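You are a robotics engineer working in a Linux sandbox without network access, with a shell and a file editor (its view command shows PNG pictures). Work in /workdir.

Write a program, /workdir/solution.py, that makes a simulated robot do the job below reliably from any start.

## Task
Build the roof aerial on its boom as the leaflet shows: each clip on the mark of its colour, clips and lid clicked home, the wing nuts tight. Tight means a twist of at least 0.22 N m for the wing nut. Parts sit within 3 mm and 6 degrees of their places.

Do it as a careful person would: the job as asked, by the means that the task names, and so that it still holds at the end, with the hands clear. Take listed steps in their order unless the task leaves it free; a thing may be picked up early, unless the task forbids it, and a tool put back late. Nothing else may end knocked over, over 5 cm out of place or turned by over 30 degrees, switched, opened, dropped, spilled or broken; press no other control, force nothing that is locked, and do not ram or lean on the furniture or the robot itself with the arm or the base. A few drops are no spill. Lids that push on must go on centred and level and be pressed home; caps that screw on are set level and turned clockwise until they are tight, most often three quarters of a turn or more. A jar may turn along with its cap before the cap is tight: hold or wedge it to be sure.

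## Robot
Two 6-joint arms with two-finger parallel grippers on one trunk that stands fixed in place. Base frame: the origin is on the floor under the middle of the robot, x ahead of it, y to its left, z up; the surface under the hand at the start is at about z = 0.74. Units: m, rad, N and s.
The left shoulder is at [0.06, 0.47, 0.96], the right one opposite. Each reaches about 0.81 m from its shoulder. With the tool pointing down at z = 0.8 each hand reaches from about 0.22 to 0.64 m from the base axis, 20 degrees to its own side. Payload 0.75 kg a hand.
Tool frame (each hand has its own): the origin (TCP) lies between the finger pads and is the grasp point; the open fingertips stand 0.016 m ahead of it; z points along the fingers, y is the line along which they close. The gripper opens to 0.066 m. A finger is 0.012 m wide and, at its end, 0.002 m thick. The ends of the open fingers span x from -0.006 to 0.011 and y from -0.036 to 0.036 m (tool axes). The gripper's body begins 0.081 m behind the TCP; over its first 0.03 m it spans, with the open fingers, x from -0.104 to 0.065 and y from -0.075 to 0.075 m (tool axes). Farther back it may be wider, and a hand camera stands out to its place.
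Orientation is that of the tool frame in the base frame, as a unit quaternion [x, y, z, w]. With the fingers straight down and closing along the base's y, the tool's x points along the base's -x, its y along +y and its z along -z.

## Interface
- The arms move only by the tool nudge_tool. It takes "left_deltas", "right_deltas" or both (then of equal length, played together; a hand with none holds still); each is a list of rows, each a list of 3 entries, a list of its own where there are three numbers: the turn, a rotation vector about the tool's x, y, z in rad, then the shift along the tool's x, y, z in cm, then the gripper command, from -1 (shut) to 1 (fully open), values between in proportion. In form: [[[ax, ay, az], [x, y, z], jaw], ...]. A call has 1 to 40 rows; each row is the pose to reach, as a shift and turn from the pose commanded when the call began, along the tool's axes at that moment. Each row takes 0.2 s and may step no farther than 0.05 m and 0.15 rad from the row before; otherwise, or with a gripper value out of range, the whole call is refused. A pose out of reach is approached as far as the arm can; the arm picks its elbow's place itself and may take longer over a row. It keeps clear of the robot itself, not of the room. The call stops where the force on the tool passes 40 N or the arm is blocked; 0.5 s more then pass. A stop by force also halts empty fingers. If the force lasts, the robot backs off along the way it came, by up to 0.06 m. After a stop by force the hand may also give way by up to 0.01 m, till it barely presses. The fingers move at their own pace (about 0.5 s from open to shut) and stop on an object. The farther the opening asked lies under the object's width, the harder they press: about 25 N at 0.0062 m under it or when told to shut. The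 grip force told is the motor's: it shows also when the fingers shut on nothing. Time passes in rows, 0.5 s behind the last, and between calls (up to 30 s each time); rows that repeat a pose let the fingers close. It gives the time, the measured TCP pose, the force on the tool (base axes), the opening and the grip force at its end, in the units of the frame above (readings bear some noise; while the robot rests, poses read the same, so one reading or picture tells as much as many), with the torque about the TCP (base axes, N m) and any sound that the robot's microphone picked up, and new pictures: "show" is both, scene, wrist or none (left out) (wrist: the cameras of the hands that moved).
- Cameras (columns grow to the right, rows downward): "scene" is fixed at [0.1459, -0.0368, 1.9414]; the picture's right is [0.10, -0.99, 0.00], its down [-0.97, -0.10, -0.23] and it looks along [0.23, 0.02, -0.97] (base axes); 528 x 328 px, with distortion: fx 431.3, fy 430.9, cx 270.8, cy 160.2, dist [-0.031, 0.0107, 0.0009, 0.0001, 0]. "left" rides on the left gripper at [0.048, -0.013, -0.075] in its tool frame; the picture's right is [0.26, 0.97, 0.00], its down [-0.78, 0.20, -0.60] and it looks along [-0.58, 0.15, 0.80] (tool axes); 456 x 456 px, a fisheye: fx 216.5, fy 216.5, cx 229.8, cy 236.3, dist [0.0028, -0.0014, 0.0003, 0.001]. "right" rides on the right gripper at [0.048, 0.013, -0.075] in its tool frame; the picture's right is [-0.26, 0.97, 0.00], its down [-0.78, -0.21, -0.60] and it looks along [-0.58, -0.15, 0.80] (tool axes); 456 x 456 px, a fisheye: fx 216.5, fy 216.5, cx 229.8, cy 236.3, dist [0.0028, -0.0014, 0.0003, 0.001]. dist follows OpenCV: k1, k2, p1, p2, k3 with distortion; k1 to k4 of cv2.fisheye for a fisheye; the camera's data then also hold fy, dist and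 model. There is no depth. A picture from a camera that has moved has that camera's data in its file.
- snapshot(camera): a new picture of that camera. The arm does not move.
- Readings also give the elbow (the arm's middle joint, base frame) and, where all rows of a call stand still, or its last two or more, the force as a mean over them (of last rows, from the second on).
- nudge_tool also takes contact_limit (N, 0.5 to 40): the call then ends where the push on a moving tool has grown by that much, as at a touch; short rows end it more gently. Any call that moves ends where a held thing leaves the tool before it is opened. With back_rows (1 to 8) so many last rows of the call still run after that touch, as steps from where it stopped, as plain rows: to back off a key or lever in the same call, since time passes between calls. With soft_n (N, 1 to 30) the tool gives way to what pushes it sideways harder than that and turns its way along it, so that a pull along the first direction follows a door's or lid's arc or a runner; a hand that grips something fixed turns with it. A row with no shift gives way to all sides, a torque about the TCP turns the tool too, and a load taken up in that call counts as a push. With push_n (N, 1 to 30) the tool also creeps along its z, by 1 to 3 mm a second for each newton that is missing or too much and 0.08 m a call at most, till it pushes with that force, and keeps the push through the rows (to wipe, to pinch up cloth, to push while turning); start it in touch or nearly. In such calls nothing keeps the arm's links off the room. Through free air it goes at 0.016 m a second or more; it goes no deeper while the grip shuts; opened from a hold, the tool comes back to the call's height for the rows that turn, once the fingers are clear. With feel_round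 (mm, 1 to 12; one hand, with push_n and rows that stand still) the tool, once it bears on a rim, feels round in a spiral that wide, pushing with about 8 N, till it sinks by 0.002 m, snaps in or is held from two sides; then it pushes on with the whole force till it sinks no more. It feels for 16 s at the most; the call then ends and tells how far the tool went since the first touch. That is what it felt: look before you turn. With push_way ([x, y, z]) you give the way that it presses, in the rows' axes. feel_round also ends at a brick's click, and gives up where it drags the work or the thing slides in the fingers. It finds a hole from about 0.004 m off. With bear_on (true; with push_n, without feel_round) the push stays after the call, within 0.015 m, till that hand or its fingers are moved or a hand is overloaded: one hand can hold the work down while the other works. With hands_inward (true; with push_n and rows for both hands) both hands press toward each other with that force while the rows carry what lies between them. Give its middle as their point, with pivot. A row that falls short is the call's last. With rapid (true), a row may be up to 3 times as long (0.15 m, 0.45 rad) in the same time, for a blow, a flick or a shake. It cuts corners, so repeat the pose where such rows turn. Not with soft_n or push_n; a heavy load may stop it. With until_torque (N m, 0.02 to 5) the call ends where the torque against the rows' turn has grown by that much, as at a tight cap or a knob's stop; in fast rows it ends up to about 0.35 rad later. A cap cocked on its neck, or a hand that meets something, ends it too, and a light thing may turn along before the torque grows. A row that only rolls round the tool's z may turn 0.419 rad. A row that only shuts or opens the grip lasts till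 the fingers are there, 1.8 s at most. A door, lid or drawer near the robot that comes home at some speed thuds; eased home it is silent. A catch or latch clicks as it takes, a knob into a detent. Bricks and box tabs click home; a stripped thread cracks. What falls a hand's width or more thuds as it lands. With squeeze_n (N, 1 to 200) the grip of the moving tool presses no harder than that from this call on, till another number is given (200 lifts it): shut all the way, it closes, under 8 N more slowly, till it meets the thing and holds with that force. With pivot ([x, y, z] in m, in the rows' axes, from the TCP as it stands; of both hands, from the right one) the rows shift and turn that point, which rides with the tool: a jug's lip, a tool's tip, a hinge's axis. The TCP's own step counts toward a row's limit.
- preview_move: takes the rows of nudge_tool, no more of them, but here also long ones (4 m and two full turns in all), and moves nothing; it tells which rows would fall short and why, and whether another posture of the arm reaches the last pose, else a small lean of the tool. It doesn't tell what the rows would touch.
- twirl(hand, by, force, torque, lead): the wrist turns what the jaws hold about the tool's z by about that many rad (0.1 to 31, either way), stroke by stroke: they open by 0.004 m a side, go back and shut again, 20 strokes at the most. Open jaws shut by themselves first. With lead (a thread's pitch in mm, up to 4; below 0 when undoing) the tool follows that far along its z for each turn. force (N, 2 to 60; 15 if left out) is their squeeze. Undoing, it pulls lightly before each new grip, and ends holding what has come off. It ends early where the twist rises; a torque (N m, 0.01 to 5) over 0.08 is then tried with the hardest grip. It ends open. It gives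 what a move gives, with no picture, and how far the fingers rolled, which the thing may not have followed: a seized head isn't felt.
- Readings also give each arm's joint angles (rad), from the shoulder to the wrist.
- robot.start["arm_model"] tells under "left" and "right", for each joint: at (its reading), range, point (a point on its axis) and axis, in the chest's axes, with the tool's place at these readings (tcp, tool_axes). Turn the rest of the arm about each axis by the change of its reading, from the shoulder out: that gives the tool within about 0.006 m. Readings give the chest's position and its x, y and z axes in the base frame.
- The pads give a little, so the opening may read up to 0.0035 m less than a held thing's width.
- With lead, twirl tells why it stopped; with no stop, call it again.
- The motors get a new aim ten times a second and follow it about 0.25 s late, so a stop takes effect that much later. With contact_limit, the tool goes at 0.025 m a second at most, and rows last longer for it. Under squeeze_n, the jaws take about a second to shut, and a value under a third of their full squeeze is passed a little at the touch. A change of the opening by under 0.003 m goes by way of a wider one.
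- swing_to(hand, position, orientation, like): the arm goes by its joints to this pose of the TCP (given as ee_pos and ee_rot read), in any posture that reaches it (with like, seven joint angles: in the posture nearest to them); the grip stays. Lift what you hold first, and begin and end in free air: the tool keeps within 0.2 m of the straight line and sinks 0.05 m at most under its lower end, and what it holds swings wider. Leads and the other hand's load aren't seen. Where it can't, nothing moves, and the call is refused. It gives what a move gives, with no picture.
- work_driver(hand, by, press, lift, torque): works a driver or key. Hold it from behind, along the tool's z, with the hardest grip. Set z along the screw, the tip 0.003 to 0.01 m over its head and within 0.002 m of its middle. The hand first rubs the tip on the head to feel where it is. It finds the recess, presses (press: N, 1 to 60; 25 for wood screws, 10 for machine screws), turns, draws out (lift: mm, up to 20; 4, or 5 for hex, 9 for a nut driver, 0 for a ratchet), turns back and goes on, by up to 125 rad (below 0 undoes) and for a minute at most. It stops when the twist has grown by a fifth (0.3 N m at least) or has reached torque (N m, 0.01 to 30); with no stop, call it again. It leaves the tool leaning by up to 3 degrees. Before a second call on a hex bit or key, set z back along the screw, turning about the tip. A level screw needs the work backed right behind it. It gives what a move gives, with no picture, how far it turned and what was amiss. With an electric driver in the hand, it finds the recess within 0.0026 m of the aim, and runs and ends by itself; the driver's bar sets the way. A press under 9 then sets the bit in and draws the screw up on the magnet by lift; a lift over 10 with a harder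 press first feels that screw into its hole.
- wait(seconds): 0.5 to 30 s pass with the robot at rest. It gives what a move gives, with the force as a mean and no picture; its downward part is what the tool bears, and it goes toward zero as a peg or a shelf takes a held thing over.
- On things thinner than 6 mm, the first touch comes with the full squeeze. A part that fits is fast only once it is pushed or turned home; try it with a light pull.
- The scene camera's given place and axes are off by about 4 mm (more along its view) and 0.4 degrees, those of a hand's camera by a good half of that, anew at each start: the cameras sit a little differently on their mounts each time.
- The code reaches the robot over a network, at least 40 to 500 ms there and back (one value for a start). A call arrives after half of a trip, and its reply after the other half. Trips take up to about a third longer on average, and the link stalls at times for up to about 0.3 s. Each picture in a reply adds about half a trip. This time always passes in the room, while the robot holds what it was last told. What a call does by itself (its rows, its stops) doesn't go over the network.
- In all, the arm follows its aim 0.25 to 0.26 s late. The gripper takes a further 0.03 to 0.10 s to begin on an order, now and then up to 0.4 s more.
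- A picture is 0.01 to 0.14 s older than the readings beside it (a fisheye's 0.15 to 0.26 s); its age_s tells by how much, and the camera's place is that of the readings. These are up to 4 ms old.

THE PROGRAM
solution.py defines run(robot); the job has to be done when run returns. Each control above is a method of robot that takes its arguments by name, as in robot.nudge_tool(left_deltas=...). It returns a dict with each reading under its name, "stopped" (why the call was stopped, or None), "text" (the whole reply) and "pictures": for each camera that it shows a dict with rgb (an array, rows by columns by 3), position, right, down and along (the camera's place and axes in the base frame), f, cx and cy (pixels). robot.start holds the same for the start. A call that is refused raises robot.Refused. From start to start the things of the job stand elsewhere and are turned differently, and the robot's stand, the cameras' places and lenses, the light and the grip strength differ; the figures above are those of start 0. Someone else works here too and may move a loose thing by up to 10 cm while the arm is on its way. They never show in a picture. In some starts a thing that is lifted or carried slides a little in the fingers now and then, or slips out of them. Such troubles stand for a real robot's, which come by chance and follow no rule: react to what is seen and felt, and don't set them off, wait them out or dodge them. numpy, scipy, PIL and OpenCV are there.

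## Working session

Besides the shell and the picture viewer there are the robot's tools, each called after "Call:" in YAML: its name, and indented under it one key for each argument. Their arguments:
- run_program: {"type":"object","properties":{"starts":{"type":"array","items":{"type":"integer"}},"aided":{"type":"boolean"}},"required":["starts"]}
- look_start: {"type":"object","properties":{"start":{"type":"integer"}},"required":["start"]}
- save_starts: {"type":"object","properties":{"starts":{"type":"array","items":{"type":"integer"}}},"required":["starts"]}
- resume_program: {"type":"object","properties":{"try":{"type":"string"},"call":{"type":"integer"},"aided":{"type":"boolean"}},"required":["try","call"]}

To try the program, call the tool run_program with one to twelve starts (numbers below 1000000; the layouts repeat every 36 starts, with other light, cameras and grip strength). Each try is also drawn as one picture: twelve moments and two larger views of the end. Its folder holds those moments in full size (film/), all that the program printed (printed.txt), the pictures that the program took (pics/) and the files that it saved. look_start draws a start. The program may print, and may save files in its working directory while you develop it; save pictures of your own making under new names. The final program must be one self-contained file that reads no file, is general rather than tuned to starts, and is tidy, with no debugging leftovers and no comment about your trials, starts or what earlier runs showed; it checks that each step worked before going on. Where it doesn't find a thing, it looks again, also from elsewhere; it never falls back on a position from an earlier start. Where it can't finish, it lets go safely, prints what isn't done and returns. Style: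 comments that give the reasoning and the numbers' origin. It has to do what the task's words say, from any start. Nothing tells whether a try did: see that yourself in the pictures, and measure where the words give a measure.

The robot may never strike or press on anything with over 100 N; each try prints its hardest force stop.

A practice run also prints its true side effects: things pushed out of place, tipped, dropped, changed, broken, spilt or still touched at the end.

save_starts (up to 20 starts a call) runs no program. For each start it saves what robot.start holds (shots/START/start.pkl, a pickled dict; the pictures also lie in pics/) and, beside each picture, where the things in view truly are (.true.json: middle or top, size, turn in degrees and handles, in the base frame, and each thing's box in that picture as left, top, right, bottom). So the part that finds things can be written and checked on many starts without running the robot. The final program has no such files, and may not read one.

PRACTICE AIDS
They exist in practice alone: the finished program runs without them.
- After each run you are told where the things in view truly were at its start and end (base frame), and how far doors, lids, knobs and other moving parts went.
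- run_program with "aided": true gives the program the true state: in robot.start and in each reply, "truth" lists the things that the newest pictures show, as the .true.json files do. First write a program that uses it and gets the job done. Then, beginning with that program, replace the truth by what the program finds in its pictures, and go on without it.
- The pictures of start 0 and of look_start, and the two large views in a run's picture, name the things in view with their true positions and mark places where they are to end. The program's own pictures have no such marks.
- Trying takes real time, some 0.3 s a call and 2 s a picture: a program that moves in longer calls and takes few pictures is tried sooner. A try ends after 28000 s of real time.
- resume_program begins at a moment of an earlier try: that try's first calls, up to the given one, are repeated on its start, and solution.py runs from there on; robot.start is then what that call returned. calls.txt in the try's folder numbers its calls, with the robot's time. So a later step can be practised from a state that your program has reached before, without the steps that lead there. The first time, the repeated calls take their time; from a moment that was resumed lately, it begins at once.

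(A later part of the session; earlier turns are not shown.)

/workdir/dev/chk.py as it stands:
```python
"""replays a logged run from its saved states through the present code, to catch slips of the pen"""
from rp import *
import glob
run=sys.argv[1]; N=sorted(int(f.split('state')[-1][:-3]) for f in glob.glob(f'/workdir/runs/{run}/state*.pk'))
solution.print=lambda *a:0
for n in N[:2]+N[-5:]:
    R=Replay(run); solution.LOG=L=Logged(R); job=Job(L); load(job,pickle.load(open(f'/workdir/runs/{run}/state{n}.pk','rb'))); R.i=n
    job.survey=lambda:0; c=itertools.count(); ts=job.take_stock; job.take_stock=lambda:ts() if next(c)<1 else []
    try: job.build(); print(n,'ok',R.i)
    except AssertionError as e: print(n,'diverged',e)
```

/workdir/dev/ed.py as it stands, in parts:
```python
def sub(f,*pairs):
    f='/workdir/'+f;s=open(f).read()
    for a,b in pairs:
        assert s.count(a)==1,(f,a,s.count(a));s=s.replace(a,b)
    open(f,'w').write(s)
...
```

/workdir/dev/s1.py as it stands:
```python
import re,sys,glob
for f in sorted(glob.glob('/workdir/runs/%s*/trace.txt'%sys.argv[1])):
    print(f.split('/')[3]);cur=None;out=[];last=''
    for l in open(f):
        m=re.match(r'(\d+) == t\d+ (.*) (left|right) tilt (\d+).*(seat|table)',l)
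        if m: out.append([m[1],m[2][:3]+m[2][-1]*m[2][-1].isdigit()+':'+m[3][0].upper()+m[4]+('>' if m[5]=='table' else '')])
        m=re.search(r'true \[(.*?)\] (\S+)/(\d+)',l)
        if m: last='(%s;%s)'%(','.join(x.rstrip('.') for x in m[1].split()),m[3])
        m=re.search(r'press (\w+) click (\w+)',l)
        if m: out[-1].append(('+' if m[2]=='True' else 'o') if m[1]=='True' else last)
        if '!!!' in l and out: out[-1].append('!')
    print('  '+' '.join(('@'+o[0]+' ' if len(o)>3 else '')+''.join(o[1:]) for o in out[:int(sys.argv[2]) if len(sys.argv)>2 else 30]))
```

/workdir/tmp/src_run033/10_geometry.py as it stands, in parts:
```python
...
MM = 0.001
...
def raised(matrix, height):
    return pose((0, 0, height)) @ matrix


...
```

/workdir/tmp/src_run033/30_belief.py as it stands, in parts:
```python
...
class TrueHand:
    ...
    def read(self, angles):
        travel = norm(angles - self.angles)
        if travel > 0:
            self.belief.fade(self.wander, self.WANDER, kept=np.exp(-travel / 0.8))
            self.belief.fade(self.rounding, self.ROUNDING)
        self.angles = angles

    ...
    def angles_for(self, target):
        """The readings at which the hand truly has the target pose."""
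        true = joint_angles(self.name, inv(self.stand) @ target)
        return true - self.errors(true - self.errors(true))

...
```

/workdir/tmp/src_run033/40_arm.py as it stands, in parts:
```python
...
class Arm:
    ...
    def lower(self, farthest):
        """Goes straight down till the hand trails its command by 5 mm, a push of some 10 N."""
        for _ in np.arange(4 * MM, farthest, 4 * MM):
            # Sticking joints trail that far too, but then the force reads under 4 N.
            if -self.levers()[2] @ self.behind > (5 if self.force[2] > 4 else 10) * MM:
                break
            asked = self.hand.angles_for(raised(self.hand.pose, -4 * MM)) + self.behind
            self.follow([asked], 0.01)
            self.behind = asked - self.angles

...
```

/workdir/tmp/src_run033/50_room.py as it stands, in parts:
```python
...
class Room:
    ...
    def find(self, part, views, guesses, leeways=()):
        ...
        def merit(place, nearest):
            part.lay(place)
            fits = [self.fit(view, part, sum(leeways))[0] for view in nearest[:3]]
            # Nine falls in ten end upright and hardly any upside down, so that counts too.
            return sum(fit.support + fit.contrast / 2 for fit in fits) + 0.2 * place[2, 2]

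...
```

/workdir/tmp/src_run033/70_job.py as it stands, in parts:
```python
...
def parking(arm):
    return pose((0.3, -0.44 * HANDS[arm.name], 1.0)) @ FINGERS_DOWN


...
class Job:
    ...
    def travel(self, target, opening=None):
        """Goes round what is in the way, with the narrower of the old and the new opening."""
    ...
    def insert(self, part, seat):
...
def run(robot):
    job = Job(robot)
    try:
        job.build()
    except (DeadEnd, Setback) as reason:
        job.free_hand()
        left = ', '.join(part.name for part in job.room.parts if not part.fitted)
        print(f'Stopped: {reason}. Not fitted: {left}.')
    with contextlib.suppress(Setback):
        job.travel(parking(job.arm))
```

```bash
cd /workdir && python3 - <<'E'
import sys; sys.path.insert(0,'dev')
from ed import *
sub('src/40_arm.py',
('''        for _ in np.arange(4 * MM, farthest, 4 * MM):
''','''        start = self.hand.pose
        for depth in np.arange(4 * MM, farthest, 4 * MM):
'''),
('''            asked = self.hand.angles_for(raised(self.hand.pose, -4 * MM)) + self.behind
''','''            here = self.hand.pose
            # A joint that sticks in the first step puts the hand 2 mm aside; the second mends that.
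            if depth < 10 * MM:
                here = raised(start, (here - start)[2, 3])
            asked = self.hand.angles_for(raised(here, -4 * MM)) + self.behind
'''))
sub('src/70_job.py',("        job.travel(parking(job.arm))\n","        job.travel(raised(parking(job.arm), 0.08))\n"))
E
cat src/10_geometry.py
```

```text
"""Builds the roof aerial on its boom, in the order of the leaflet.

The arms' own readings are some degrees off, while the pegs and studs allow about a
millimetre. So everything is measured by the hand cameras: a solid model of each part
is fitted to the edges in the pictures, and one Kalman filter keeps the parts' poses
together with the errors of the arms. A part that cannot be taken to its seat with
one grip is set down on a bare patch of the table and taken anew, by either hand.

Poses are 4 x 4 matrices. Lengths are in metres, except in the drawings of the parts.
"""
import collections
import contextlib
import functools
import itertools
import re

import cv2
import numpy as np
from scipy.spatial.transform import Rotation

MM = 0.001
DEGREE = np.pi / 180
TABLE = 0.74


# ---------------------------------------------------------------- poses

inv = np.linalg.inv
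norm = np.linalg.norm


def pose(shift=(0, 0, 0), turn=(0, 0, 0)):
    matrix = np.eye(4)
    matrix[:3, :3] = cv2.Rodrigues(np.array(turn, float))[0]
    matrix[:3, 3] = shift
    return matrix


def about_z(angle):
    return pose(turn=(0, 0, angle))


def raised(matrix, height):
    return pose((0, 0, height)) @ matrix


def apply(matrix, points):
    return points @ matrix[:3, :3].T + matrix[:3, 3]


def apart(first, second):
    return norm(first[:2, 3] - second[:2, 3])


def nudged(matrix, step):
    """The pose moved by a step (shift, then rotation vector) in its own axes."""
    return matrix @ pose(step[:3], step[3:])


def step_between(first, second):
    matrix = inv(first) @ second
    return np.r_[matrix[:3, 3], Rotation.from_matrix(matrix[:3, :3]).as_rotvec()]


def adjoint(matrix):
    """Converts a small step in the pose's own axes into one in the outer frame."""
    axes, origin = matrix[:3, :3], matrix[:3, 3]
    return np.block([[axes, np.cross(origin, axes.T).T], [np.zeros((3, 3)), axes]])


def doubt(millimetres, degrees):
    """Standard deviations of a pose, along and about its own axes."""
    return np.r_[np.ones(3) * millimetres * MM, np.ones(3) * degrees * DEGREE]


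FINGERS_DOWN = pose(turn=(0, np.pi, 0))


# ---------------------------------------------------------------- solids

def loft(first, second, paint):
    """A convex solid between two outlines with equally many corners, given in mm."""
    return np.array(first, float) * MM, np.array(second, float) * MM, paint


def prism(outline, axis, low, high, paint):
    outline = np.array(outline, float)
    return loft(np.insert(outline, axis, low, 1), np.insert(outline, axis, high, 1), paint)


def rectangle(x0, x1, y0, y1, z):
    return [(x0, y0, z), (x1, y0, z), (x1, y1, z), (x0, y1, z)]


def box(x0, x1, y0, y1, z0, z1, paint):
    return loft(rectangle(x0, x1, y0, y1, z0), rectangle(x0, x1, y0, y1, z1), paint)


def rod(start, end, radius, paint):
    along = np.subtract(end, start) / norm(np.subtract(end, start))
    across = np.cross(along, (0, 1, 0) if abs(along[2]) > 0.9 else (0, 0, 1))
    angles = np.arange(16)[:, None] * np.pi / 8
    ring = radius * (np.cos(angles) * across + np.sin(angles) * np.cross(along, across))
    return loft(start + ring, end + ring, paint)


def hole(y, z, radius):
    return rod((0, y, z - 0.1), (0, y, z + 0.02), radius, 'hole')


class Shape:
    """Convex solids, kept as planes (to cast rays) and as edges (to fit pictures)."""

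    def __init__(self, solids):
        self.solids = solids
        normals, offsets, starts, ends, faces, firsts = [], [], [], [], [], [0]
        for low, high, _ in solids:
            count, i = len(low), np.arange(len(low))
            low_next, high_next = np.roll(low, -1, 0), np.roll(high, -1, 0)
            normal = np.vstack([np.cross(low_next - high, high_next - low),
                                np.cross(low[1] - low[0], low[2] - low[0]),
                                np.cross(high[1] - high[0], high[2] - high[0])])
            on_face = np.vstack([(low + high + low_next + high_next) / 4, low[0], high[0]])
            outward = np.sign(((on_face - (low + high).mean(0) / 2) * normal).sum(1))
            normal *= (outward / norm(normal, axis=1))[:, None]
            normals.append(normal)
            offsets.append((normal * on_face).sum(1))
            starts += [low, low, high]
            ends += [high, low_next, high_next]
            faces += [firsts[-1] + np.c_[i, other]
                      for other in ((i - 1) % count, i * 0 + count, i * 0 + count + 1)]
            firsts.append(firsts[-1] + count + 2)
        self.normals, self.offsets = np.vstack(normals), np.concatenate(offsets)
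        self.starts, self.ends, self.faces = np.vstack(starts), np.vstack(ends), np.vstack(faces)
        self.firsts = firsts[:-1]
        self.owners = np.repeat(np.arange(len(solids)), np.diff(firsts))
        self.paints = np.array([solid[2] for solid in solids])
        self.low, self.high = self.starts.min(0), self.starts.max(0)

    def cast(self, origin, rays):
        """The rays that come near: their numbers, and the range, paint and normal they hit."""
        with np.errstate(all='ignore'):
            near, far = np.sort([(self.low - origin) / rays, (self.high - origin) / rays], axis=0)
            chosen = np.flatnonzero(np.maximum(near.max(1), 0) < far.min(1))
            slope = rays[chosen] @ self.normals.T
            ranges = (self.offsets - self.normals @ origin) / slope
        entries = np.where(slope < 0, ranges, -np.inf)
        enter = np.maximum.reduceat(entries, self.firsts, 1)
        leave = np.minimum.reduceat(np.where(slope >= 0, ranges, np.inf), self.firsts, 1)
        enter = np.where((enter < leave) & (enter > 0), enter, np.inf)
        solid = enter.argmin(1)
        face = np.where(self.owners == solid[:, None], entries, -np.inf).argmax(1)
        return chosen, enter.min(1), self.paints[solid], self.normals[face]

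    def edges(self, eye):
        """Points, 0.5 mm apart, on the edges facing the eye; their steps; which are creases."""
        facing = (self.normals @ eye > self.offsets)[self.faces]
        creased = self.normals[self.faces].prod(1).sum(1) < 0.9
        span = self.ends - self.starts
        shown = (facing.sum(1) == 1) | facing.all(1) & creased
        counts = np.round(norm(span, axis=1) / (0.5 * MM)).astype(int) * shown
        edge = np.repeat(np.arange(len(span)), counts)
        along = np.arange(len(edge)) - (np.cumsum(counts) - counts)[edge] + 0.5
        steps = span[edge] / counts[edge, None]
        return self.starts[edge] + steps * along[:, None], steps, creased[edge]


# ---------------------------------------------------------------- the kit
# Drawings in mm, measured in close pictures. Each part is drawn the way it sits on the
# boom: x across the boom, y along it toward the studs, z up from the part's foot. The
# polished rods are drawn as thin as they look, for their flanks mirror the table.

COLOURS = ('red', 'orange', 'yellow', 'green', 'blue', 'purple', 'white')
MARKS = {'black': 60, **{colour: -44 * i for i, colour in enumerate(COLOURS)}}
STUD_TOPS = {264: 75, 180: 75, 122: 66}
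SIDES = (1, -1)


def boom_solids():
    solids = [box(-9, 9, -280, 280, 30, 48, 'alloy')]
    solids += [box(-9, 9, s * 280, s * 282, 30, 48, 'black') for s in SIDES]
    solids += [rod((0, y, 47), (0, y, top), 2.8, 'steel') for y, top in STUD_TOPS.items()]
    for colour, y in MARKS.items():
        solids += [box(s * 3.5, s * 9.1, y - 6, y + 6, 40, 48.1, colour) for s in SIDES]
        solids.append(hole(y, 48, 2))
    return solids


def cradle_solids():
    posts = ((-292, -276), (-161, -147), (88, 102), (262, 292))
    return [box(-22, 22, -292, 292, 0, 10, 'wood')] + [
        box(-18, 18, y0, y1, 10, 42, 'wood') for y0, y1 in posts]


def legs(half_length, paint):
    return [box(s * 9.3, s * 14.4, -half_length, half_length, 0, 12, paint) for s in SIDES]


def director_solids(colour):
    reach = 92 - 4 * COLOURS.index(colour)
    return legs(8, colour) + [box(-14.4, 14.4, -8, 8, 12, 27, colour),
                              rod((-reach, 0, 20.5), (reach, 0, 20.5), 3.3, 'chrome')]


def dipole_solids():
    solids = legs(15, 'black') + [box(-25, 25, -20, 20, 12, 24.5, 'black'),
                                  box(-16, 16, -11, 11, 24, 25.6, 'board')]
    for s in SIDES:
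        bend = [(s * (104.5 + 14 * np.sin(a)), s * 14 * np.cos(a), 18.5)
                for a in np.linspace(0, np.pi, 6)]
        course = [(-s * 104.5, s * 14, 18.5)] + bend
        solids += [rod(a, b, 2.2, 'chrome') for a, b in itertools.pairwise(course)]
        solids += [box(s * 21.4, s * 25, -20, 20, 24, 36, 'black'),
                   box(-25, 25, s * 16.4, s * 20, 24, 36, 'black')]
    return solids


def lid_solids():
    return [box(-25, 25, -20, 20, 6.3, 14.6, 'grey'), box(-21, 21, -16, 16, 0, 6.3, 'grey'),
            rod((0, 0, 14), (0, 0, 25), 4.5, 'chrome')]


def saddle_solids():
    solids = [box(-16, 16, -6, 6, 0, 5.7, 'black')]
    for s in SIDES:
        half = [(s * y, z) for y, z in ((6, 0), (55, 0), (55, 16), (20, 16), (6, 5.7))]
        solids += [prism(half, 0, -16, 16, 'black'), hole(s * 42, 16, 3.2)]
    return solids


def strap_solids():
    solids = [box(-13, 13, -9.1, 9.1, 12, 15, 'brass')]
    for s in SIDES:
        slope = [(s * y, z) for y, z in ((9.1, 15), (20.3, 3), (19.3, 0), (8.1, 12))]
        solids += [prism(slope, 0, -13, 13, 'brass'), hole(s * 42, 3, 3.2),
                   box(-13, 13, s * 19.3, s * 55, 0, 3, 'brass')]
    return solids


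def reflector_solids():
    return legs(13, 'black') + [box(-14.4, 14.4, -13, 13, 12, 18, 'black'),
                                box(-150, 150, -13, 13, 18, 21, 'alloy'), hole(0, 21, 3.3)]


def nut_solids():
    wing = ((5.9, 2.1), (16.5, 10.5), (16.6, 19.1), (14.1, 21.8), (9, 20.3), (5.9, 11.4))
    return [rod((0, 0, 0), (0, 0, 10), 7.6, 'steel'), hole(0, 10, 3)] + [
        prism([(s * y, z) for y, z in wing], 0, -2, 2, 'steel') for s in SIDES]


def finger_solids(opening, sections, paint):
    """Both fingers in the tool frame; a section's y counts outward from the pad."""
    solids = []
    for s in SIDES:
        pad = opening / MM / 2
        outlines = [rectangle(x0, x1, s * (pad + y0), s * (pad + y1), z)
                    for x0, x1, y0, y1, z in sections]
        solids += [loft(a, b, paint) for a, b in itertools.pairwise(outlines)]
    return solids


# The tapered ends as the camera sees them, and a slightly larger cover of the whole finger.
FINGER_ENDS = ((-1.8, 8.2, 0, 2, 15.7), (-21.6, 19.2, 5.5, 26.1, -40))
FINGER_COVER = ((-2.6, 9, -0.6, 2.8, 16.5), (-23, 20.5, 3.5, 27, -40), (-23, 33, 4, 34, -50),
                (-23, 33, 4, 34, -81))


# ---------------------------------------------------------------- arm geometry
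# From robot.start["arm_model"]: waist, shoulder and elbow, then a wrist whose three axes
# meet. The left arm counts its rolls the other way round.

HANDS = {'left': -1, 'right': 1}
UPPER_ARM, FOREARM, HAND_LENGTH = (0.06, 0, 0.30), 0.30, 0.1995
ELBOW_STRAIGHT = np.arctan2(UPPER_ARM[0], UPPER_ARM[2])


def shoulder(hand):
    return np.array([0.06, -0.47 * HANDS[hand], 0.96])


def joint_axes(hand):
    roll, pitch = (0, 0, HANDS[hand]), (0, 1, 0)
    return np.array([roll, pitch, pitch, roll, pitch, roll])


def joint_frames(hand, angles):
    """The frame of each joint; the last one is the tool's."""
    still = (0, 0, 0)
    links = (shoulder(hand), still, UPPER_ARM, (0, 0, FOREARM), still, (0, 0, HAND_LENGTH))
    steps = map(pose, links, joint_axes(hand) * angles[:, None])
    return list(itertools.accumulate(steps, np.matmul))


def tool_pose(hand, angles):
    return joint_frames(hand, angles)[-1]


def joint_twists(hand, angles):
    """Columns: the step that a turn of each joint gives the tool, in the base frame."""
    return np.transpose([adjoint(frame)[:, 3:] @ axis for frame, axis
                         in zip(joint_frames(hand, angles), joint_axes(hand))])


def joint_angles(hand, poses):
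    """Elbow-up angles for one tool pose or an array of them; NaN beyond the reach."""
    side, upper = HANDS[hand], norm(UPPER_ARM)
    wrist = poses[..., :3, 3] - HAND_LENGTH * poses[..., :3, 2] - shoulder(hand)
    x, y, z = np.moveaxis(wrist, -1, 0)
    cosine = (x * x + y * y + z * z - upper ** 2 - FOREARM ** 2) / (2 * upper * FOREARM)
    bend = np.arccos(np.where(abs(cosine) < 1, cosine, np.nan))
    waist = np.arctan2(y, x)
    lean = (np.arctan2(np.hypot(x, y), z)
            - np.arctan2(FOREARM * np.sin(bend), upper + FOREARM * np.cos(bend)))

    def mix(angle, first, second):
        cos, sin = np.cos(angle)[..., None], np.sin(angle)[..., None]
        return cos * first + sin * second, cos * second - sin * first

    # The rows of the tool's orientation as seen from the forearm.
    outward, row_y = mix(waist, poses[..., 0, :3], poses[..., 1, :3])
    row_z, row_x = mix(lean + bend, poses[..., 2, :3], outward)
    return np.stack([side * waist, lean - ELBOW_STRAIGHT, bend + ELBOW_STRAIGHT,
                     side * np.arctan2(row_y[..., 2], row_x[..., 2]),
                     np.arccos(np.clip(row_z[..., 2], -1, 1)),
                     side * np.arctan2(row_z[..., 1], -row_z[..., 0])], -1)


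def joint_loads(angles):
    """The arm's own weight on each joint, as about 1 with the arm stretched out."""
    slope = angles[1] + angles[2]
    hand = np.sin(slope + angles[4])
    elbow = np.sin(slope) + 0.2 * hand
    return np.array([0, (1.8 * np.sin(angles[1] + ELBOW_STRAIGHT) + elbow) / 2.3, elbow,
                     0, hand, 0])
```

```bash
cd /workdir && python3 - <<'E'
import sys; sys.path.insert(0,'dev')
from ed import *
sub('src/50_room.py',("# Nine falls in ten end upright and hardly any upside down, so that counts too.","# A short fall mostly ends upright and hardly ever upside down, so that counts too."))
E
cat src/[0-9]*.py > tmp/final.py; awk 'length>100' tmp/final.py; python3 - <<'E'
import ast,re,collections
s=open('/workdir/tmp/final.py').read();t=ast.parse(s)
names=collections.Counter(re.findall(r'[A-Za-z_]\w*',re.sub(r'#.*','',s)))
for n in ast.walk(t):
    if isinstance(n,(ast.FunctionDef,ast.ClassDef)) and names[n.name]<2: print('unused def',n.name)
loads={n.attr for n in ast.walk(t) if isinstance(n,ast.Attribute) and isinstance(n.ctx,ast.Load)}
print('attrs never read',{n.attr for n in ast.walk(t) if isinstance(n,ast.Attribute) and isinstance(n.ctx,ast.Store)}-loads)
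L={n.id for n in ast.walk(t) if isinstance(n,ast.Name) and isinstance(n.ctx,ast.Load)}
print('names never read',{n.id for n in ast.walk(t) if isinstance(n,ast.Name) and isinstance(n.ctx,ast.Store)}-L)
for f in ast.walk(t):
    if isinstance(f,ast.FunctionDef):
        l={n.id for n in ast.walk(f) if isinstance(n,ast.Name) and isinstance(n.ctx,ast.Load)}
        u=({a.arg for a in f.args.args}|{n.id for n in ast.walk(f) if isinstance(n,ast.Name) and isinstance(n.ctx,ast.Store)})-l-{'_','self'}
        if u: print(f.name,u)
E
grep -n "\.step\b\|\.solids\b\|\.place\b" tmp/final.py
```

```text
unused def run
attrs never read {'solids', 'step'}
names never read {'ROUNDING', 'BENDING', 'WANDER', 'OFFSET', '_'}
115:        self.solids = solids
577:        self.outline, self.place, self.step = outline, place, step
586:        sight = np.average(points, 0, worth) - inv(self.place)[:3, 3]
1920:            self.set_down(part, drop.place)
1930:                place = Planner(self.room, self.arms, part).to_table(arm, arm.grip).place
```

```bash
cd /workdir && python3 - <<'E'
import sys; sys.path.insert(0,'dev')
from ed import *
sub('src/10_geometry.py',("        self.solids = solids\n",""))
sub('src/20_pictures.py',("self.outline, self.place, self.step = outline, place, step","self.outline, self.place = outline, place"))
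E
dev/mk.sh trace; cp -r src tmp/src_run035; cd dev && python3 chk.py 034_start83
```

```text
35 ok 59
59 ok 94
491 ok 520
520 ok 549
549 ok 690
690 ok 829
829 ok 976
```

Call:
run_program:
  starts: [73,74,76,77,80,82,90]
  aided: true

```text
start 73: the program ran to its end; ended at 1753 s after 1052 calls; force stops 0; side effects: none; picture: runs/035_start73/film.png
truly, at the start (base frame, m): flat reflector middle [0.489, 0.35, 0.75], turned -91.0 degrees; mast saddle middle [0.319, 0.524, 0.748], turned -170.0 degrees; mast strap middle [0.509, 0.528, 0.747], turned 153.0 degrees; red director middle [0.321, -0.177, 0.753], turned 15.0 degrees; orange director middle [0.276, -0.395, 0.753], turned 1.0 degrees; yellow director middle [0.538, -0.373, 0.753], turned 2.0 degrees; green director middle [0.385, -0.446, 0.753], turned 3.0 degrees; blue director middle [0.68, -0.167, 0.753], turned -84.0 degrees; purple director middle [0.461, -0.386, 0.753], turned -145.0 degrees; white director middle [0.666, -0.302, 0.753], turned -98.0 degrees; folded dipole middle [0.43, 0.416, 0.758], turned -89.0 degrees; dipole lid middle [0.528, -0.047, 0.752], turned -88.0 degrees; wing nut middle [0.303, 0.21, 0.751], turned 53.0 degrees; wing nut middle [0.515, 0.176, 0.751], turned 77.0 degrees; wing nut middle [0.318, 0.017, 0.751], turned -108.0 degrees; aerial boom middle [0.435, 0.01, 0.792], turned -90.0 degrees
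truly, at the end (base frame, m): flat reflector middle [0.435, 0.132, 0.786], turned -90.0 degrees; mast saddle middle [0.435, 0.233, 0.796], turned 90.0 degrees; mast strap middle [0.435, 0.233, 0.811], turned 90.0 degrees; red director middle [0.435, 0.01, 0.79], turned -91.0 degrees; orange director middle [0.435, -0.034, 0.79], turned -90.0 degrees; yellow director middle [0.435, -0.078, 0.79], turned -90.0 degrees; green director middle [0.435, -0.122, 0.79], turned 90.0 degrees; blue director middle [0.435, -0.166, 0.79], turned -90.0 degrees; purple director middle [0.435, -0.21, 0.79], turned -90.0 degrees; white director middle [0.435, -0.254, 0.79], turned -89.0 degrees; folded dipole middle [0.435, 0.07, 0.794], turned -90.0 degrees; dipole lid middle [0.435, 0.07, 0.819], turned -90.0 degrees; wing nut middle [0.435, 0.19, 0.818], turned 84.0 degrees; wing nut middle [0.435, 0.132, 0.808], turned -92.0 degrees; wing nut middle [0.435, 0.274, 0.818], turned 79.0 degrees; address label middle [0.399, 0.645, 0.815], turned -90.0 degrees
calls 1053 pics 127 cpu 284 wall 1991 MB 571

start 74: the program ran to its end; ended at 2295 s after 1215 calls; force stops 0; side effects: none; picture: runs/035_start74/film.png
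truly, at the start (base frame, m): flat reflector middle [0.597, 0.276, 0.75], turned -180.0 degrees; mast saddle middle [0.551, 0.605, 0.748], turned -94.0 degrees; mast strap middle [0.719, 0.379, 0.747], turned 160.0 degrees; red director middle [0.532, -0.306, 0.753], turned -3.0 degrees; orange director middle [0.379, -0.264, 0.753], turned -176.0 degrees; yellow director middle [0.733, -0.315, 0.753], turned 171.0 degrees; green director middle [0.431, -0.309, 0.753], turned -4.0 degrees; blue director middle [0.613, -0.005, 0.753], turned 94.0 degrees; purple director middle [0.489, -0.255, 0.753], turned 3.0 degrees; white director middle [0.628, -0.331, 0.753], turned 24.0 degrees; folded dipole middle [0.451, 0.357, 0.758], turned -19.0 degrees; dipole lid middle [0.658, 0.116, 0.752], turned -18.0 degrees; wing nut middle [0.463, 0.053, 0.751], turned -119.0 degrees; wing nut middle [0.458, 0.203, 0.751], turned 136.0 degrees; address label middle [0.499, 0.745, 0.815], turned -90.0 degrees; label feeder middle [0.536, 0.745, 0.777], turned -90.0 degrees
truly, at the end (base frame, m): flat reflector middle [0.535, 0.233, 0.786], turned 90.0 degrees; mast saddle middle [0.536, 0.332, 0.796], turned 90.0 degrees; mast strap middle [0.536, 0.332, 0.811], turned 90.0 degrees; red director middle [0.535, 0.11, 0.79], turned 90.0 degrees; orange director middle [0.535, 0.066, 0.79], turned -90.0 degrees; yellow director middle [0.535, 0.022, 0.79], turned -90.0 degrees; green director middle [0.535, -0.022, 0.79], turned 90.0 degrees; blue director middle [0.535, -0.066, 0.79], turned -90.0 degrees; purple director middle [0.535, -0.11, 0.79], turned -90.0 degrees; white director middle [0.535, -0.154, 0.79], turned -90.0 degrees; folded dipole middle [0.535,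 0.17, 0.794], turned 90.0 degrees; dipole lid middle [0.535, 0.17, 0.819], turned -90.0 degrees; wing nut middle [0.535, 0.232, 0.808], turned -88.0 degrees; wing nut middle [0.535, 0.29, 0.818], turned 80.0 degrees; wing nut middle [0.535, 0.374, 0.818], turned -38.0 degrees; address label middle [0.499, 0.745, 0.815], turned -90.0 degrees
Trying the strap again: it slipped out of the fingers.
calls 1216 pics 149 cpu 350 wall 2416 MB 575

start 76: the program ran to its end; ended at 1781 s after 1128 calls; force stops 0; side effects: none; picture: runs/035_start76/film.png
truly, at the start (base frame, m): flat reflector middle [0.473, 0.365, 0.75], turned -91.0 degrees; mast saddle middle [0.363, 0.18, 0.748], turned 70.0 degrees; mast strap middle [0.55, 0.515, 0.747], turned -16.0 degrees; red director middle [0.466, -0.484, 0.753], turned 8.0 degrees; orange director middle [0.316, -0.358, 0.753], turned -14.0 degrees; yellow director middle [0.555, -0.165, 0.753], turned 11.0 degrees; green director middle [0.41, -0.357, 0.753], turned 5.0 degrees; blue director middle [0.695, -0.312, 0.753], turned 28.0 degrees; purple director middle [0.378, -0.114, 0.753], turned -101.0 degrees; white director middle [0.588, -0.539, 0.753], turned -25.0 degrees; folded dipole middle [0.476, 0.417, 0.758], turned -91.0 degrees; dipole lid middle [0.591, -0.002, 0.752], turned -29.0 degrees; wing nut middle [0.444, 0.217, 0.751], turned 63.0 degrees; wing nut middle [0.386, 0.039, 0.751], turned 21.0 degrees; wing nut middle [0.641, 0.539, 0.751], turned 23.0 degrees; aerial boom middle [0.485, 0.01, 0.792], turned -90.0 degrees
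truly, at the end (base frame, m): flat reflector middle [0.485, 0.132, 0.786], turned -90.0 degrees; mast saddle middle [0.485, 0.233, 0.796], turned 90.0 degrees; mast strap middle [0.485, 0.233, 0.811], turned -90.0 degrees; red director middle [0.485, 0.01, 0.79], turned -90.0 degrees; orange director middle [0.485, -0.034, 0.79], turned 90.0 degrees; yellow director middle [0.485, -0.078, 0.79], turned -90.0 degrees; green director middle [0.485, -0.122, 0.79], turned -90.0 degrees; blue director middle [0.485, -0.166, 0.79], turned 90.0 degrees; purple director middle [0.485, -0.21, 0.79], turned -90.0 degrees; white director middle [0.485, -0.254, 0.79], turned -90.0 degrees; folded dipole middle [0.485, 0.07, 0.794], turned 90.0 degrees; dipole lid middle [0.485, 0.07, 0.819], turned -90.0 degrees; wing nut middle [0.485, 0.132, 0.808], turned 88.0 degrees; wing nut middle [0.485, 0.19, 0.818], turned -43.0 degrees; wing nut middle [0.485, 0.274, 0.818], turned -42.0 degrees; address label middle [0.449, 0.645, 0.815], turned -90.0 degrees
Trying the reflector again: it does not go home.
calls 1129 pics 161 cpu 383 wall 2073 MB 556

start 77: the program ran to its end; ended at 1643 s after 993 calls; force stops 0; side effects: none; picture: runs/035_start77/film.png
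truly, at the start (base frame, m): flat reflector middle [0.461, 0.388, 0.75], turned -88.0 degrees; mast saddle middle [0.306, 0.563, 0.748], turned -99.0 degrees; mast strap middle [0.393, 0.554, 0.747], turned -105.0 degrees; red director middle [0.436, -0.351, 0.753], turned -8.0 degrees; orange director middle [0.377, -0.154, 0.753], turned -26.0 degrees; yellow director middle [0.667, -0.177, 0.753], turned 90.0 degrees; green director middle [0.32, -0.364, 0.753], turned -122.0 degrees; blue director middle [0.618, -0.364, 0.753], turned -61.0 degrees; purple director middle [0.288, -0.201, 0.753], turned -8.0 degrees; white director middle [0.506, -0.409, 0.753], turned 4.0 degrees; folded dipole middle [0.429, 0.448, 0.758], turned -89.0 degrees; dipole lid middle [0.53, 0.162, 0.752], turned -154.0 degrees; wing nut middle [0.275, 0.014, 0.751], turned 67.0 degrees; wing nut middle [0.533, 0.281, 0.751], turned 85.0 degrees; wing nut middle [0.345, 0.133, 0.751], turned -124.0 degrees; aerial boom middle [0.435, 0.06, 0.792], turned -90.0 degrees
truly, at the end (base frame, m): flat reflector middle [0.435, 0.183, 0.786], turned -90.0 degrees; mast saddle middle [0.434, 0.283, 0.796], turned 90.0 degrees; mast strap middle [0.434, 0.283, 0.811], turned 90.0 degrees; red director middle [0.435, 0.06, 0.79], turned 90.0 degrees; orange director middle [0.435, 0.016, 0.79], turned 90.0 degrees; yellow director middle [0.435, -0.028, 0.79], turned 91.0 degrees; green director middle [0.435, -0.072, 0.79], turned -90.0 degrees; blue director middle [0.435, -0.116, 0.79], turned -90.0 degrees; purple director middle [0.435, -0.16, 0.79], turned -89.0 degrees; white director middle [0.435, -0.204, 0.79], turned -90.0 degrees; folded dipole middle [0.435, 0.12, 0.794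], turned -90.0 degrees; dipole lid middle [0.435, 0.12, 0.819], turned -90.0 degrees; wing nut middle [0.435, 0.24, 0.818], turned -40.0 degrees; wing nut middle [0.435, 0.324, 0.818], turned 107.0 degrees; wing nut middle [0.435, 0.182, 0.808], turned -98.0 degrees; address label middle [0.399, 0.695, 0.815], turned -90.0 degrees
Trying the strap again: it is not where it was.
calls 994 pics 132 cpu 253 wall 1862 MB 565

start 80: the program ran to its end; ended at 2174 s after 1252 calls; force stops 0; side effects: none; picture: runs/035_start80/film.png
truly, at the start (base frame, m): flat reflector middle [0.498, 0.289, 0.75], turned -85.0 degrees; mast saddle middle [0.423, 0.125, 0.748], turned -94.0 degrees; mast strap middle [0.555, 0.456, 0.747], turned 64.0 degrees; red director middle [0.526, -0.368, 0.753], turned -85.0 degrees; orange director middle [0.379, -0.177, 0.753], turned -34.0 degrees; yellow director middle [0.571, -0.451, 0.753], turned 166.0 degrees; green director middle [0.712, -0.365, 0.753], turned -39.0 degrees; blue director middle [0.587, -0.201, 0.753], turned 67.0 degrees; purple director middle [0.298, -0.284, 0.753], turned 0.0 degrees; white director middle [0.401, -0.437, 0.753], turned -157.0 degrees; folded dipole middle [0.504, 0.352, 0.758], turned -91.0 degrees; dipole lid middle [0.399, -0.034, 0.752], turned 40.0 degrees; wing nut middle [0.354, 0.141, 0.751], turned 104.0 degrees; wing nut middle [0.361, 0.058, 0.751], turned 49.0 degrees; wing nut middle [0.391, 0.221, 0.751], turned -121.0 degrees; aerial boom middle [0.485, -0.04, 0.792], turned -90.0 degrees
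truly, at the end (base frame, m): flat reflector middle [0.485, 0.082, 0.786], turned -90.0 degrees; mast saddle middle [0.484, 0.182, 0.796], turned -90.0 degrees; mast strap middle [0.484, 0.182, 0.811], turned 90.0 degrees; red director middle [0.485, -0.04, 0.79], turned 91.0 degrees; orange director middle [0.485, -0.084, 0.79], turned -90.0 degrees; yellow director middle [0.485, -0.128, 0.79], turned 90.0 degrees; green director middle [0.485, -0.172, 0.79], turned -90.0 degrees; blue director middle [0.485, -0.216, 0.79], turned 90.0 degrees; purple director middle [0.485, -0.26, 0.79], turned -90.0 degrees; white director middle [0.485, -0.304, 0.79], turned -90.0 degrees; folded dipole middle [0.485, 0.02, 0.794], turned -90.0 degrees; dipole lid middle [0.485, 0.02, 0.819], turned 90.0 degrees; wing nut middle [0.485, 0.14, 0.818], turned 142.0 degrees; wing nut middle [0.485, 0.082, 0.808], turned -63.0 degrees; wing nut middle [0.485, 0.224, 0.818], turned -98.0 degrees; address label middle [0.449, 0.595, 0.815], turned -90.0 degrees
Trying the blue director again: it is not where it was.
Trying the strap again: it slipped out of the fingers.
Trying the strap again: it slipped out of the fingers.
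calls 1253 pics 216 cpu 371 wall 2250 MB 548

start 82: the program ran to its end; ended at 1777 s after 1104 calls; force stops 0; side effects: none; picture: runs/035_start82/film.png
truly, at the start (base frame, m): flat reflector middle [0.443, 0.34, 0.75], turned -84.0 degrees; mast saddle middle [0.346, 0.132, 0.748], turned -81.0 degrees; mast strap middle [0.513, 0.43, 0.747], turned -35.0 degrees; red director middle [0.646, -0.263, 0.753], turned 106.0 degrees; orange director middle [0.272, -0.36, 0.753], turned 8.0 degrees; yellow director middle [0.484, -0.512, 0.753], turned -180.0 degrees; green director middle [0.384, -0.107, 0.753], turned -156.0 degrees; blue director middle [0.696, -0.407, 0.753], turned -157.0 degrees; purple director middle [0.357, -0.456, 0.753], turned 172.0 degrees; white director middle [0.377, -0.323, 0.753], turned 65.0 degrees; folded dipole middle [0.316, 0.515, 0.758], turned 13.0 degrees; dipole lid middle [0.522, -0.127, 0.752], turned 142.0 degrees; wing nut middle [0.273, 0.032, 0.751], turned 71.0 degrees; wing nut middle [0.575, 0.049, 0.751], turned -123.0 degrees; wing nut middle [0.503, 0.531, 0.751], turned -1.0 degrees; aerial boom middle [0.435, 0.01, 0.792], turned -90.0 degrees
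truly, at the end (base frame, m): flat reflector middle [0.435, 0.132, 0.786], turned -90.0 degrees; mast saddle middle [0.434, 0.232, 0.796], turned -90.0 degrees; mast strap middle [0.434, 0.232, 0.811], turned -90.0 degrees; red director middle [0.435, 0.01, 0.79], turned 91.0 degrees; orange director middle [0.435, -0.034, 0.79], turned 90.0 degrees; yellow director middle [0.435, -0.078, 0.79], turned -90.0 degrees; green director middle [0.435, -0.122, 0.79], turned -90.0 degrees; blue director middle [0.435, -0.166, 0.79], turned -90.0 degrees; purple director middle [0.435, -0.21, 0.79], turned 90.0 degrees; white director middle [0.435, -0.254, 0.79], turned 90.0 degrees; folded dipole middle [0.435, 0.07, 0.794], turned 90.0 degrees; dipole lid middle [0.435, 0.07, 0.819], turned 90.0 degrees; wing nut middle [0.435, 0.19, 0.818], turned 113.0 degrees; wing nut middle [0.435, 0.274, 0.818], turned 81.0 degrees; address label middle [0.399, 0.645, 0.815], turned -90.0 degrees; label feeder middle [0.436, 0.645, 0.777], turned -90.0 degrees
truly, parts that move: brown mailer right inner wall turns from 90 (shut) to 0 (open) degrees: 0 at the start, 0 to 0 on the way, 0 at the end; brown mailer right wall top turns from 90 (shut) to 0 (open) degrees: 0 at the start, 0 to 0 on the way, 0 at the end
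Trying the blue director again: it is not where it was.
Trying the wing nut 3 again: it slipped out of the fingers.
calls 1105 pics 141 cpu 309 wall 1930 MB 570

start 90: the program ran to its end; ended at 1995 s after 1055 calls; force stops 0; side effects: none; picture: runs/035_start90/film.png
truly, at the start (base frame, m): flat reflector middle [0.505, 0.423, 0.75], turned -95.0 degrees; mast saddle middle [0.44, 0.615, 0.748], turned 149.0 degrees; mast strap middle [0.617, 0.605, 0.747], turned -106.0 degrees; red director middle [0.599, -0.336, 0.753], turned 12.0 degrees; orange director middle [0.403, -0.035, 0.753], turned 167.0 degrees; yellow director middle [0.76, -0.278, 0.753], turned -149.0 degrees; green director middle [0.422, -0.233, 0.753], turned 8.0 degrees; blue director middle [0.471, -0.085, 0.753], turned 178.0 degrees; purple director middle [0.366, -0.308, 0.753], turned -4.0 degrees; white director middle [0.617, -0.104, 0.753], turned -46.0 degrees; folded dipole middle [0.574, 0.497, 0.758], turned -89.0 degrees; dipole lid middle [0.615, 0.217, 0.752], turned 39.0 degrees; wing nut middle [0.67, 0.124, 0.751], turned 125.0 degrees; wing nut middle [0.447, 0.08, 0.751], turned 6.0 degrees; wing nut middle [0.385, 0.234, 0.751], turned -92.0 degrees; aerial boom middle [0.535, 0.11, 0.792], turned -90.0 degrees
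truly, at the end (base frame, m): flat reflector middle [0.535, 0.233, 0.786], turned -90.0 degrees; mast saddle middle [0.536, 0.332, 0.796], turned 90.0 degrees; mast strap middle [0.536, 0.332, 0.811], turned 90.0 degrees; red director middle [0.535, 0.11, 0.79], turned -90.0 degrees; orange director middle [0.535, 0.066, 0.79], turned -90.0 degrees; yellow director middle [0.535, 0.022, 0.79], turned -90.0 degrees; green director middle [0.535, -0.022, 0.79], turned 90.0 degrees; blue director middle [0.535, -0.066, 0.79], turned 90.0 degrees; purple director middle [0.535, -0.11, 0.79], turned -90.0 degrees; white director middle [0.535, -0.154, 0.79], turned -90.0 degrees; folded dipole middle [0.535, 0.17, 0.794], turned -90.0 degrees; dipole lid middle [0.535, 0.17, 0.819], turned 90.0 degrees; wing nut middle [0.535, 0.374, 0.818], turned -36.0 degrees; wing nut middle [0.535, 0.29, 0.818], turned -35.0 degrees; wing nut middle [0.535, 0.232, 0.808], turned -95.0 degrees; address label middle [0.499, 0.745, 0.815], turned -90.0 degrees
Trying the red director again: it is not where it was.
calls 1056 pics 139 cpu 313 wall 2163 MB 567
```

```bash
cd /workdir; python3 dev/s1.py 035 40 | cut -c1-420; python3 dev/s4.py 035 | head -3; python3 dev/s4.py 035 | grep -c rub; for s in 73 74 76 77 80 82 90; do f=runs/035_start$s/trace.txt; echo $s snaps $(grep -c "snap" $f) pops $(grep -c " pop" $f) thumbs $(grep -c thumb $f) regripfail $(grep -c '!!! regrip' $f); done; grep -A9 "== t.* reflector" runs/035_start76/trace.txt | cut -c1-150 | head -12;  grep -A14 "== t.* strap" runs/035_start80/trace.txt | cut -c1-150 | head -50
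```

```text
035_start73
  red:R20+ gre:R0+ blu:R20> blu:R0+ pur:R0+ whi:R20+ lid:R20> ora:R10> ora:R0+ yel:R0+ dip:L0+ lid:L0+ sad:L0o ref:L0o str:L0o win1:L10> win1:L0o win2:L0o win3:L30> win3:L0o
035_start74
  red:R0> red:L10+ yel:R30> yel:L30+ blu:R36> gre:R30+ blu:R20+ pur:R10+ whi:R0+ win1:L20> ora:R0> ora:L20+ lid:L50> ref:L0> win2:L0> @428 dip:L0(1,57,59;1)+ lid:L0+ sad:L0o ref:L0o str:L30! str:L20o win1:L0o win2:L0o win3:L0o
035_start76
  ora:R10+ yel:R0+ gre:R0+ blu:R20> blu:R0+ pur:R10+ whi:R0+ lid:L40> red:R30+ win2:L0> dip:L0+ lid:L10+ sad:L0o @421 ref:L0(39,121,56;2)(39,122,56;2)(40,120,57;1)(38,122,56;2)(40,120,55;2)(41,120,56;2)! ref:L0o str:L0o win1:L16> win1:L0o win2:L0o win3:L20> win3:L0o
035_start77
  red:R0> red:L0+ ora:R10+ yel:R30+ gre:R10+ blu:R0+ pur:R10> pur:R0+ whi:R0+ lid:L0> win1:L0> dip:L0+ lid:L0+ sad:L10o ref:L0o str:L0! str:L0o @467 win1:L0(2,120,76;4)o win2:L20> win2:L0o win3:L0o
035_start80
  ora:R0+ yel:R0+ gre:R30+ blu:R0! blu:R0+ pur:R0+ whi:R0+ lid:L10> red:R10+ dip:L20+ lid:L20o sad:L0o win1:L10> ref:L0o str:L0! str:L90> str:L0! str:L0o win1:L0o win2:L0o win3:L0o
035_start82
  red:R30+ ora:R20> ora:R0+ yel:R0+ blu:R14>! blu:R30> blu:R0+ pur:R0+ whi:R0+ lid:R10> gre:R10+ win3:L30>! dip:L0+ lid:L0o sad:L0o ref:L10o str:L0o win1:L0o win2:R10> win2:L0o win3:L0o
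035_start90
  red:R0> red:L10! red:L10+ yel:R48> yel:L30+ gre:R30+ blu:R20+ whi:R30+ pur:R10+ win2:L10> ora:L20+ lid:L10> win3:L43> dip:L0+ lid:L0+ sad:L0o win1:L0> ref:L20o str:L0o win1:L0o win2:L0o win3:L0o
122 8 miss 1 hover [ 0.25 -0.25 12.75] [0.66 0.66 1.98] err [0.11 0.4  0.05] [0.52 0.46 0.87]
180 7 miss 0 hover [-0.57  0.43 12.71] [0.9  0.49 0.88] err [ 0.57 -0.19 -0.49] [0.67 0.55 0.53]
264 7 miss 0 hover [-0.29 -0.57 11.86] [0.7  0.49 1.25] err [0.3  0.1  0.56] [0.6  0.5  0.87]
9
73 snaps 9 pops 0 thumbs 0 regripfail 0
74 snaps 9 pops 0 thumbs 0 regripfail 0
76 snaps 9 pops 0 thumbs 0 regripfail 0
77 snaps 9 pops 0 thumbs 0 regripfail 0
80 snaps 9 pops 0 thumbs 0 regripfail 0
82 snaps 9 pops 0 thumbs 1 regripfail 0
90 snaps 9 pops 0 thumbs 0 regripfail 0
421 == t714 reflector left tilt 0 w26 firm 1 slide 0 cost 0.5 seat
424   look free w34.2 boom 0.00 part 0.90 0.72 true [-12. 355.  10.] -91.0/0 err [-38.3  -0.5   0.5] 0/0 
430   look held w25.2 boom 0.00 part 0.89 0.61 true [-13. 354.  47.] -91.0/0 err [-40.2  -0.4  -0.2] 0/0 
432   look held w25.2 boom 0.92 part 0.87 0.55 true [ 41. 122.  85.] -90.0/1 err [-39.5   0.8   1. ] -0/0 off [ 1.7 39.5  0.3]
437   look held w25.2 boom 0.96 part 0.87 0.59 true [ 39. 122.  65.] -90.0/1 err [-39.4   0.2   1. ] -1/0 off [ 0.4 19.5  0.6]
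441   rub [-2.   1.5] z 817.6 [-0.3  0.6  7.2]
442   rubbed z 817.5 [-3.7  2.8  3.5]
445   look held w25.2 boom 0.92 part 0.86 0.59 true [ 39. 121.  56.] -91.0/2 err [-39.2   0.2   2.1] 0/0 off [ 0.8 11.5  0.6]
445   press False click False Fz [2.5, 7.2, 3.5, 8.1, 0.9] [ 0.8 11.5  0.6]
447   look held w25.2 boom 0.92 part 0.84 0.57 true [ 40. 121.  69.] -90.0/2 err [-39.9   0.7   2.1] -1/0 off [ 0.3 24.5  0.6]
--
564 == t940 reflector left tilt 0 w26 firm 1 slide 0 cost 1.0 seat
450 == t782 strap left tilt 0 w26 firm 1 slide 0 cost 0.1 seat
452   look free w33.8 boom 0.00 part 0.99 0.57 true [ 70. 496.   7.] 64.0/0 err [-0.9 -0.3  0.9] 1/0 
458   look held w25.1 boom 0.00 part 0.97 0.57 true [ 71. 495.  46.] 64.0/0 err [-0.6 -0.2  0. ] 1/0 
459   * None stopped in row 13 (left hand): the held thing left the tool; the commanded pose 
459 !!! move it slipped out of the fingers
459 free_hand strap
463 seek strap
484 find strap False 3 [544.7 395.2 752.6] tilt 83
490 find strap False 3 [544.2 394.6 753.9] tilt 83
496 find strap False 3 [545.5 394.8 755.1] tilt 83
502 find strap False 3 [545.6 395.4 754.4] tilt 87
543 find strap False 3 [544.8 395.  752.9] tilt 83
549 find strap False 3 [546.3 393.9 754.7] tilt 83
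555 find strap False 3 [544.5 394.7 753.6] tilt 83
561 find strap False 3 [544.1 397.6 751.7] tilt 94
--
603 == t1161 strap left tilt 90 w3 firm 0 slide 0 cost 5.3 table [551.6 411.3] lean 40
606   look free w10.9 boom 0.00 part 0.00 0.00 true [ 72. 423.  13.] 25.0/90 err [-1.1 -1.   2.9] -8/84 
619   look held w2.8 boom 0.00 part 0.00 0.00 true [ 72. 420.  52.] 26.0/87 err [-2.9  1.3  2.1] -9/84 
621   look held w2.8 boom 0.00 part 0.00 0.00 true [ 72. 453.  66.] 122.0/41 err [-3.1 -3.2 -0.9] -2/40 
626 seek strap
645 find strap True 3 [517.9 405.2 740. ] tilt 0
645   sought true [ 40. 441.   7.] 100.0/0 err [-1.  -0.2  0.8] 0/0
645 == t1247 strap left tilt 0 w26 firm 1 slide 0 cost 0.1 seat
648   look free w34.1 boom 0.00 part 0.91 0.71 true [ 40. 441.   7.] 100.0/0 err [-0.7  0.5  0.8] 1/0 
660 !!! move it slipped out of the fingers
660 free_hand strap
661   * None stopped in row 2 (left hand): the held thing left the tool; the commanded pose i
664 seek strap
683 find strap True 3 [521.8 408.8 740. ] tilt 0
683   sought true [ 44. 445.   7.] 87.0/0 err [-1.2 -0.6  0.8] 0/0
683 == t1321 strap left tilt 0 w26 firm 1 slide 0 cost 0.1 seat
686   look free w34.1 boom 0.00 part 0.98 0.71 true [ 44. 445.   7.] 87.0/0 err [-0.4 -0.4  0.8] 1/0 
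696   look held w25.1 boom 0.00 part 0.99 0.69 true [ 45. 444.  48.] 87.0/1 err [-1.1  0.2 -0.4] 1/1 
698   look held w25.1 boom 0.00 part 0.99 0.60 true [  3. 224. 103.] 90.0/0 err [0.2 0.4 0.7] 0/0 off [ 4.  32.2  0.5]
703   look held w25.1 boom 0.91 part 0.96 0.57 true [  0. 221.  84.] 90.0/0 err [-0.2  0.8 -0.1] -0/0 off [ 0.2 12.4  0.4]
710   look held w25.1 boom 0.78 part 0.95 0.53 true [  0. 222.  71.] 90.0/0 err [0.1 1.  1.1] -0/1 off [1.  0.6 0.6]
710   press True click False Fz [1.1, 0.2, 2.1, 9.9, 5.5] [1.  0.6 0.6]
715   look free w34.1 boom 0.87 part 0.96 0.46 true [  0. 222.  71.] 90.0/0 err [0.1 0.4 0.5] -0/0 off [ 0.4 -0.   0.3]
715 == t1369 wing nut 1 left tilt 0 w14 firm 1 slide 0 cost 0.5 seat
718   look free w22.3 boom 0.00 part 0.87 0.60 true [-167.   33.   11.] -31.0/0 err [-1.3  0.   0.2] -0/0 
726   look held w13.0 boom 0.00 part 0.79 0.18 true [-169.   34.   50.] -31.0/2 err [0.7 0.7 0.8] 0/1 
728   look held w13.0 boom 0.85 part 0.83 0.13 true [ -1. 119.  98.] -30.0/2 err [ 0.4  0.4 -0.2] 0/0 off [ 2.6 29.9  0.3]
738   BADLOOK held w13.0 boom 0.96 part 0.78 0.04 true [  0. 122.  78.] -30.0/1 err [-0.5  0.9 -0.4] -0/0 off [1.1 9.7 0.4]
748   look held w13.0 boom 0.96 part 0.77 0.11 true [  0. 122.  81.] -30.0/2 err [-0.2 -0.   0.1] -0/2 off [ 0.3 13.2  2.2]
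750   look held w13.0 boom 0.93 part 0.76 0.16 true [  0. 122.  82.] -30.0/1 err [0.3 0.2 0.1] -0/0 off [ 0.4 14.2  0.3]
```

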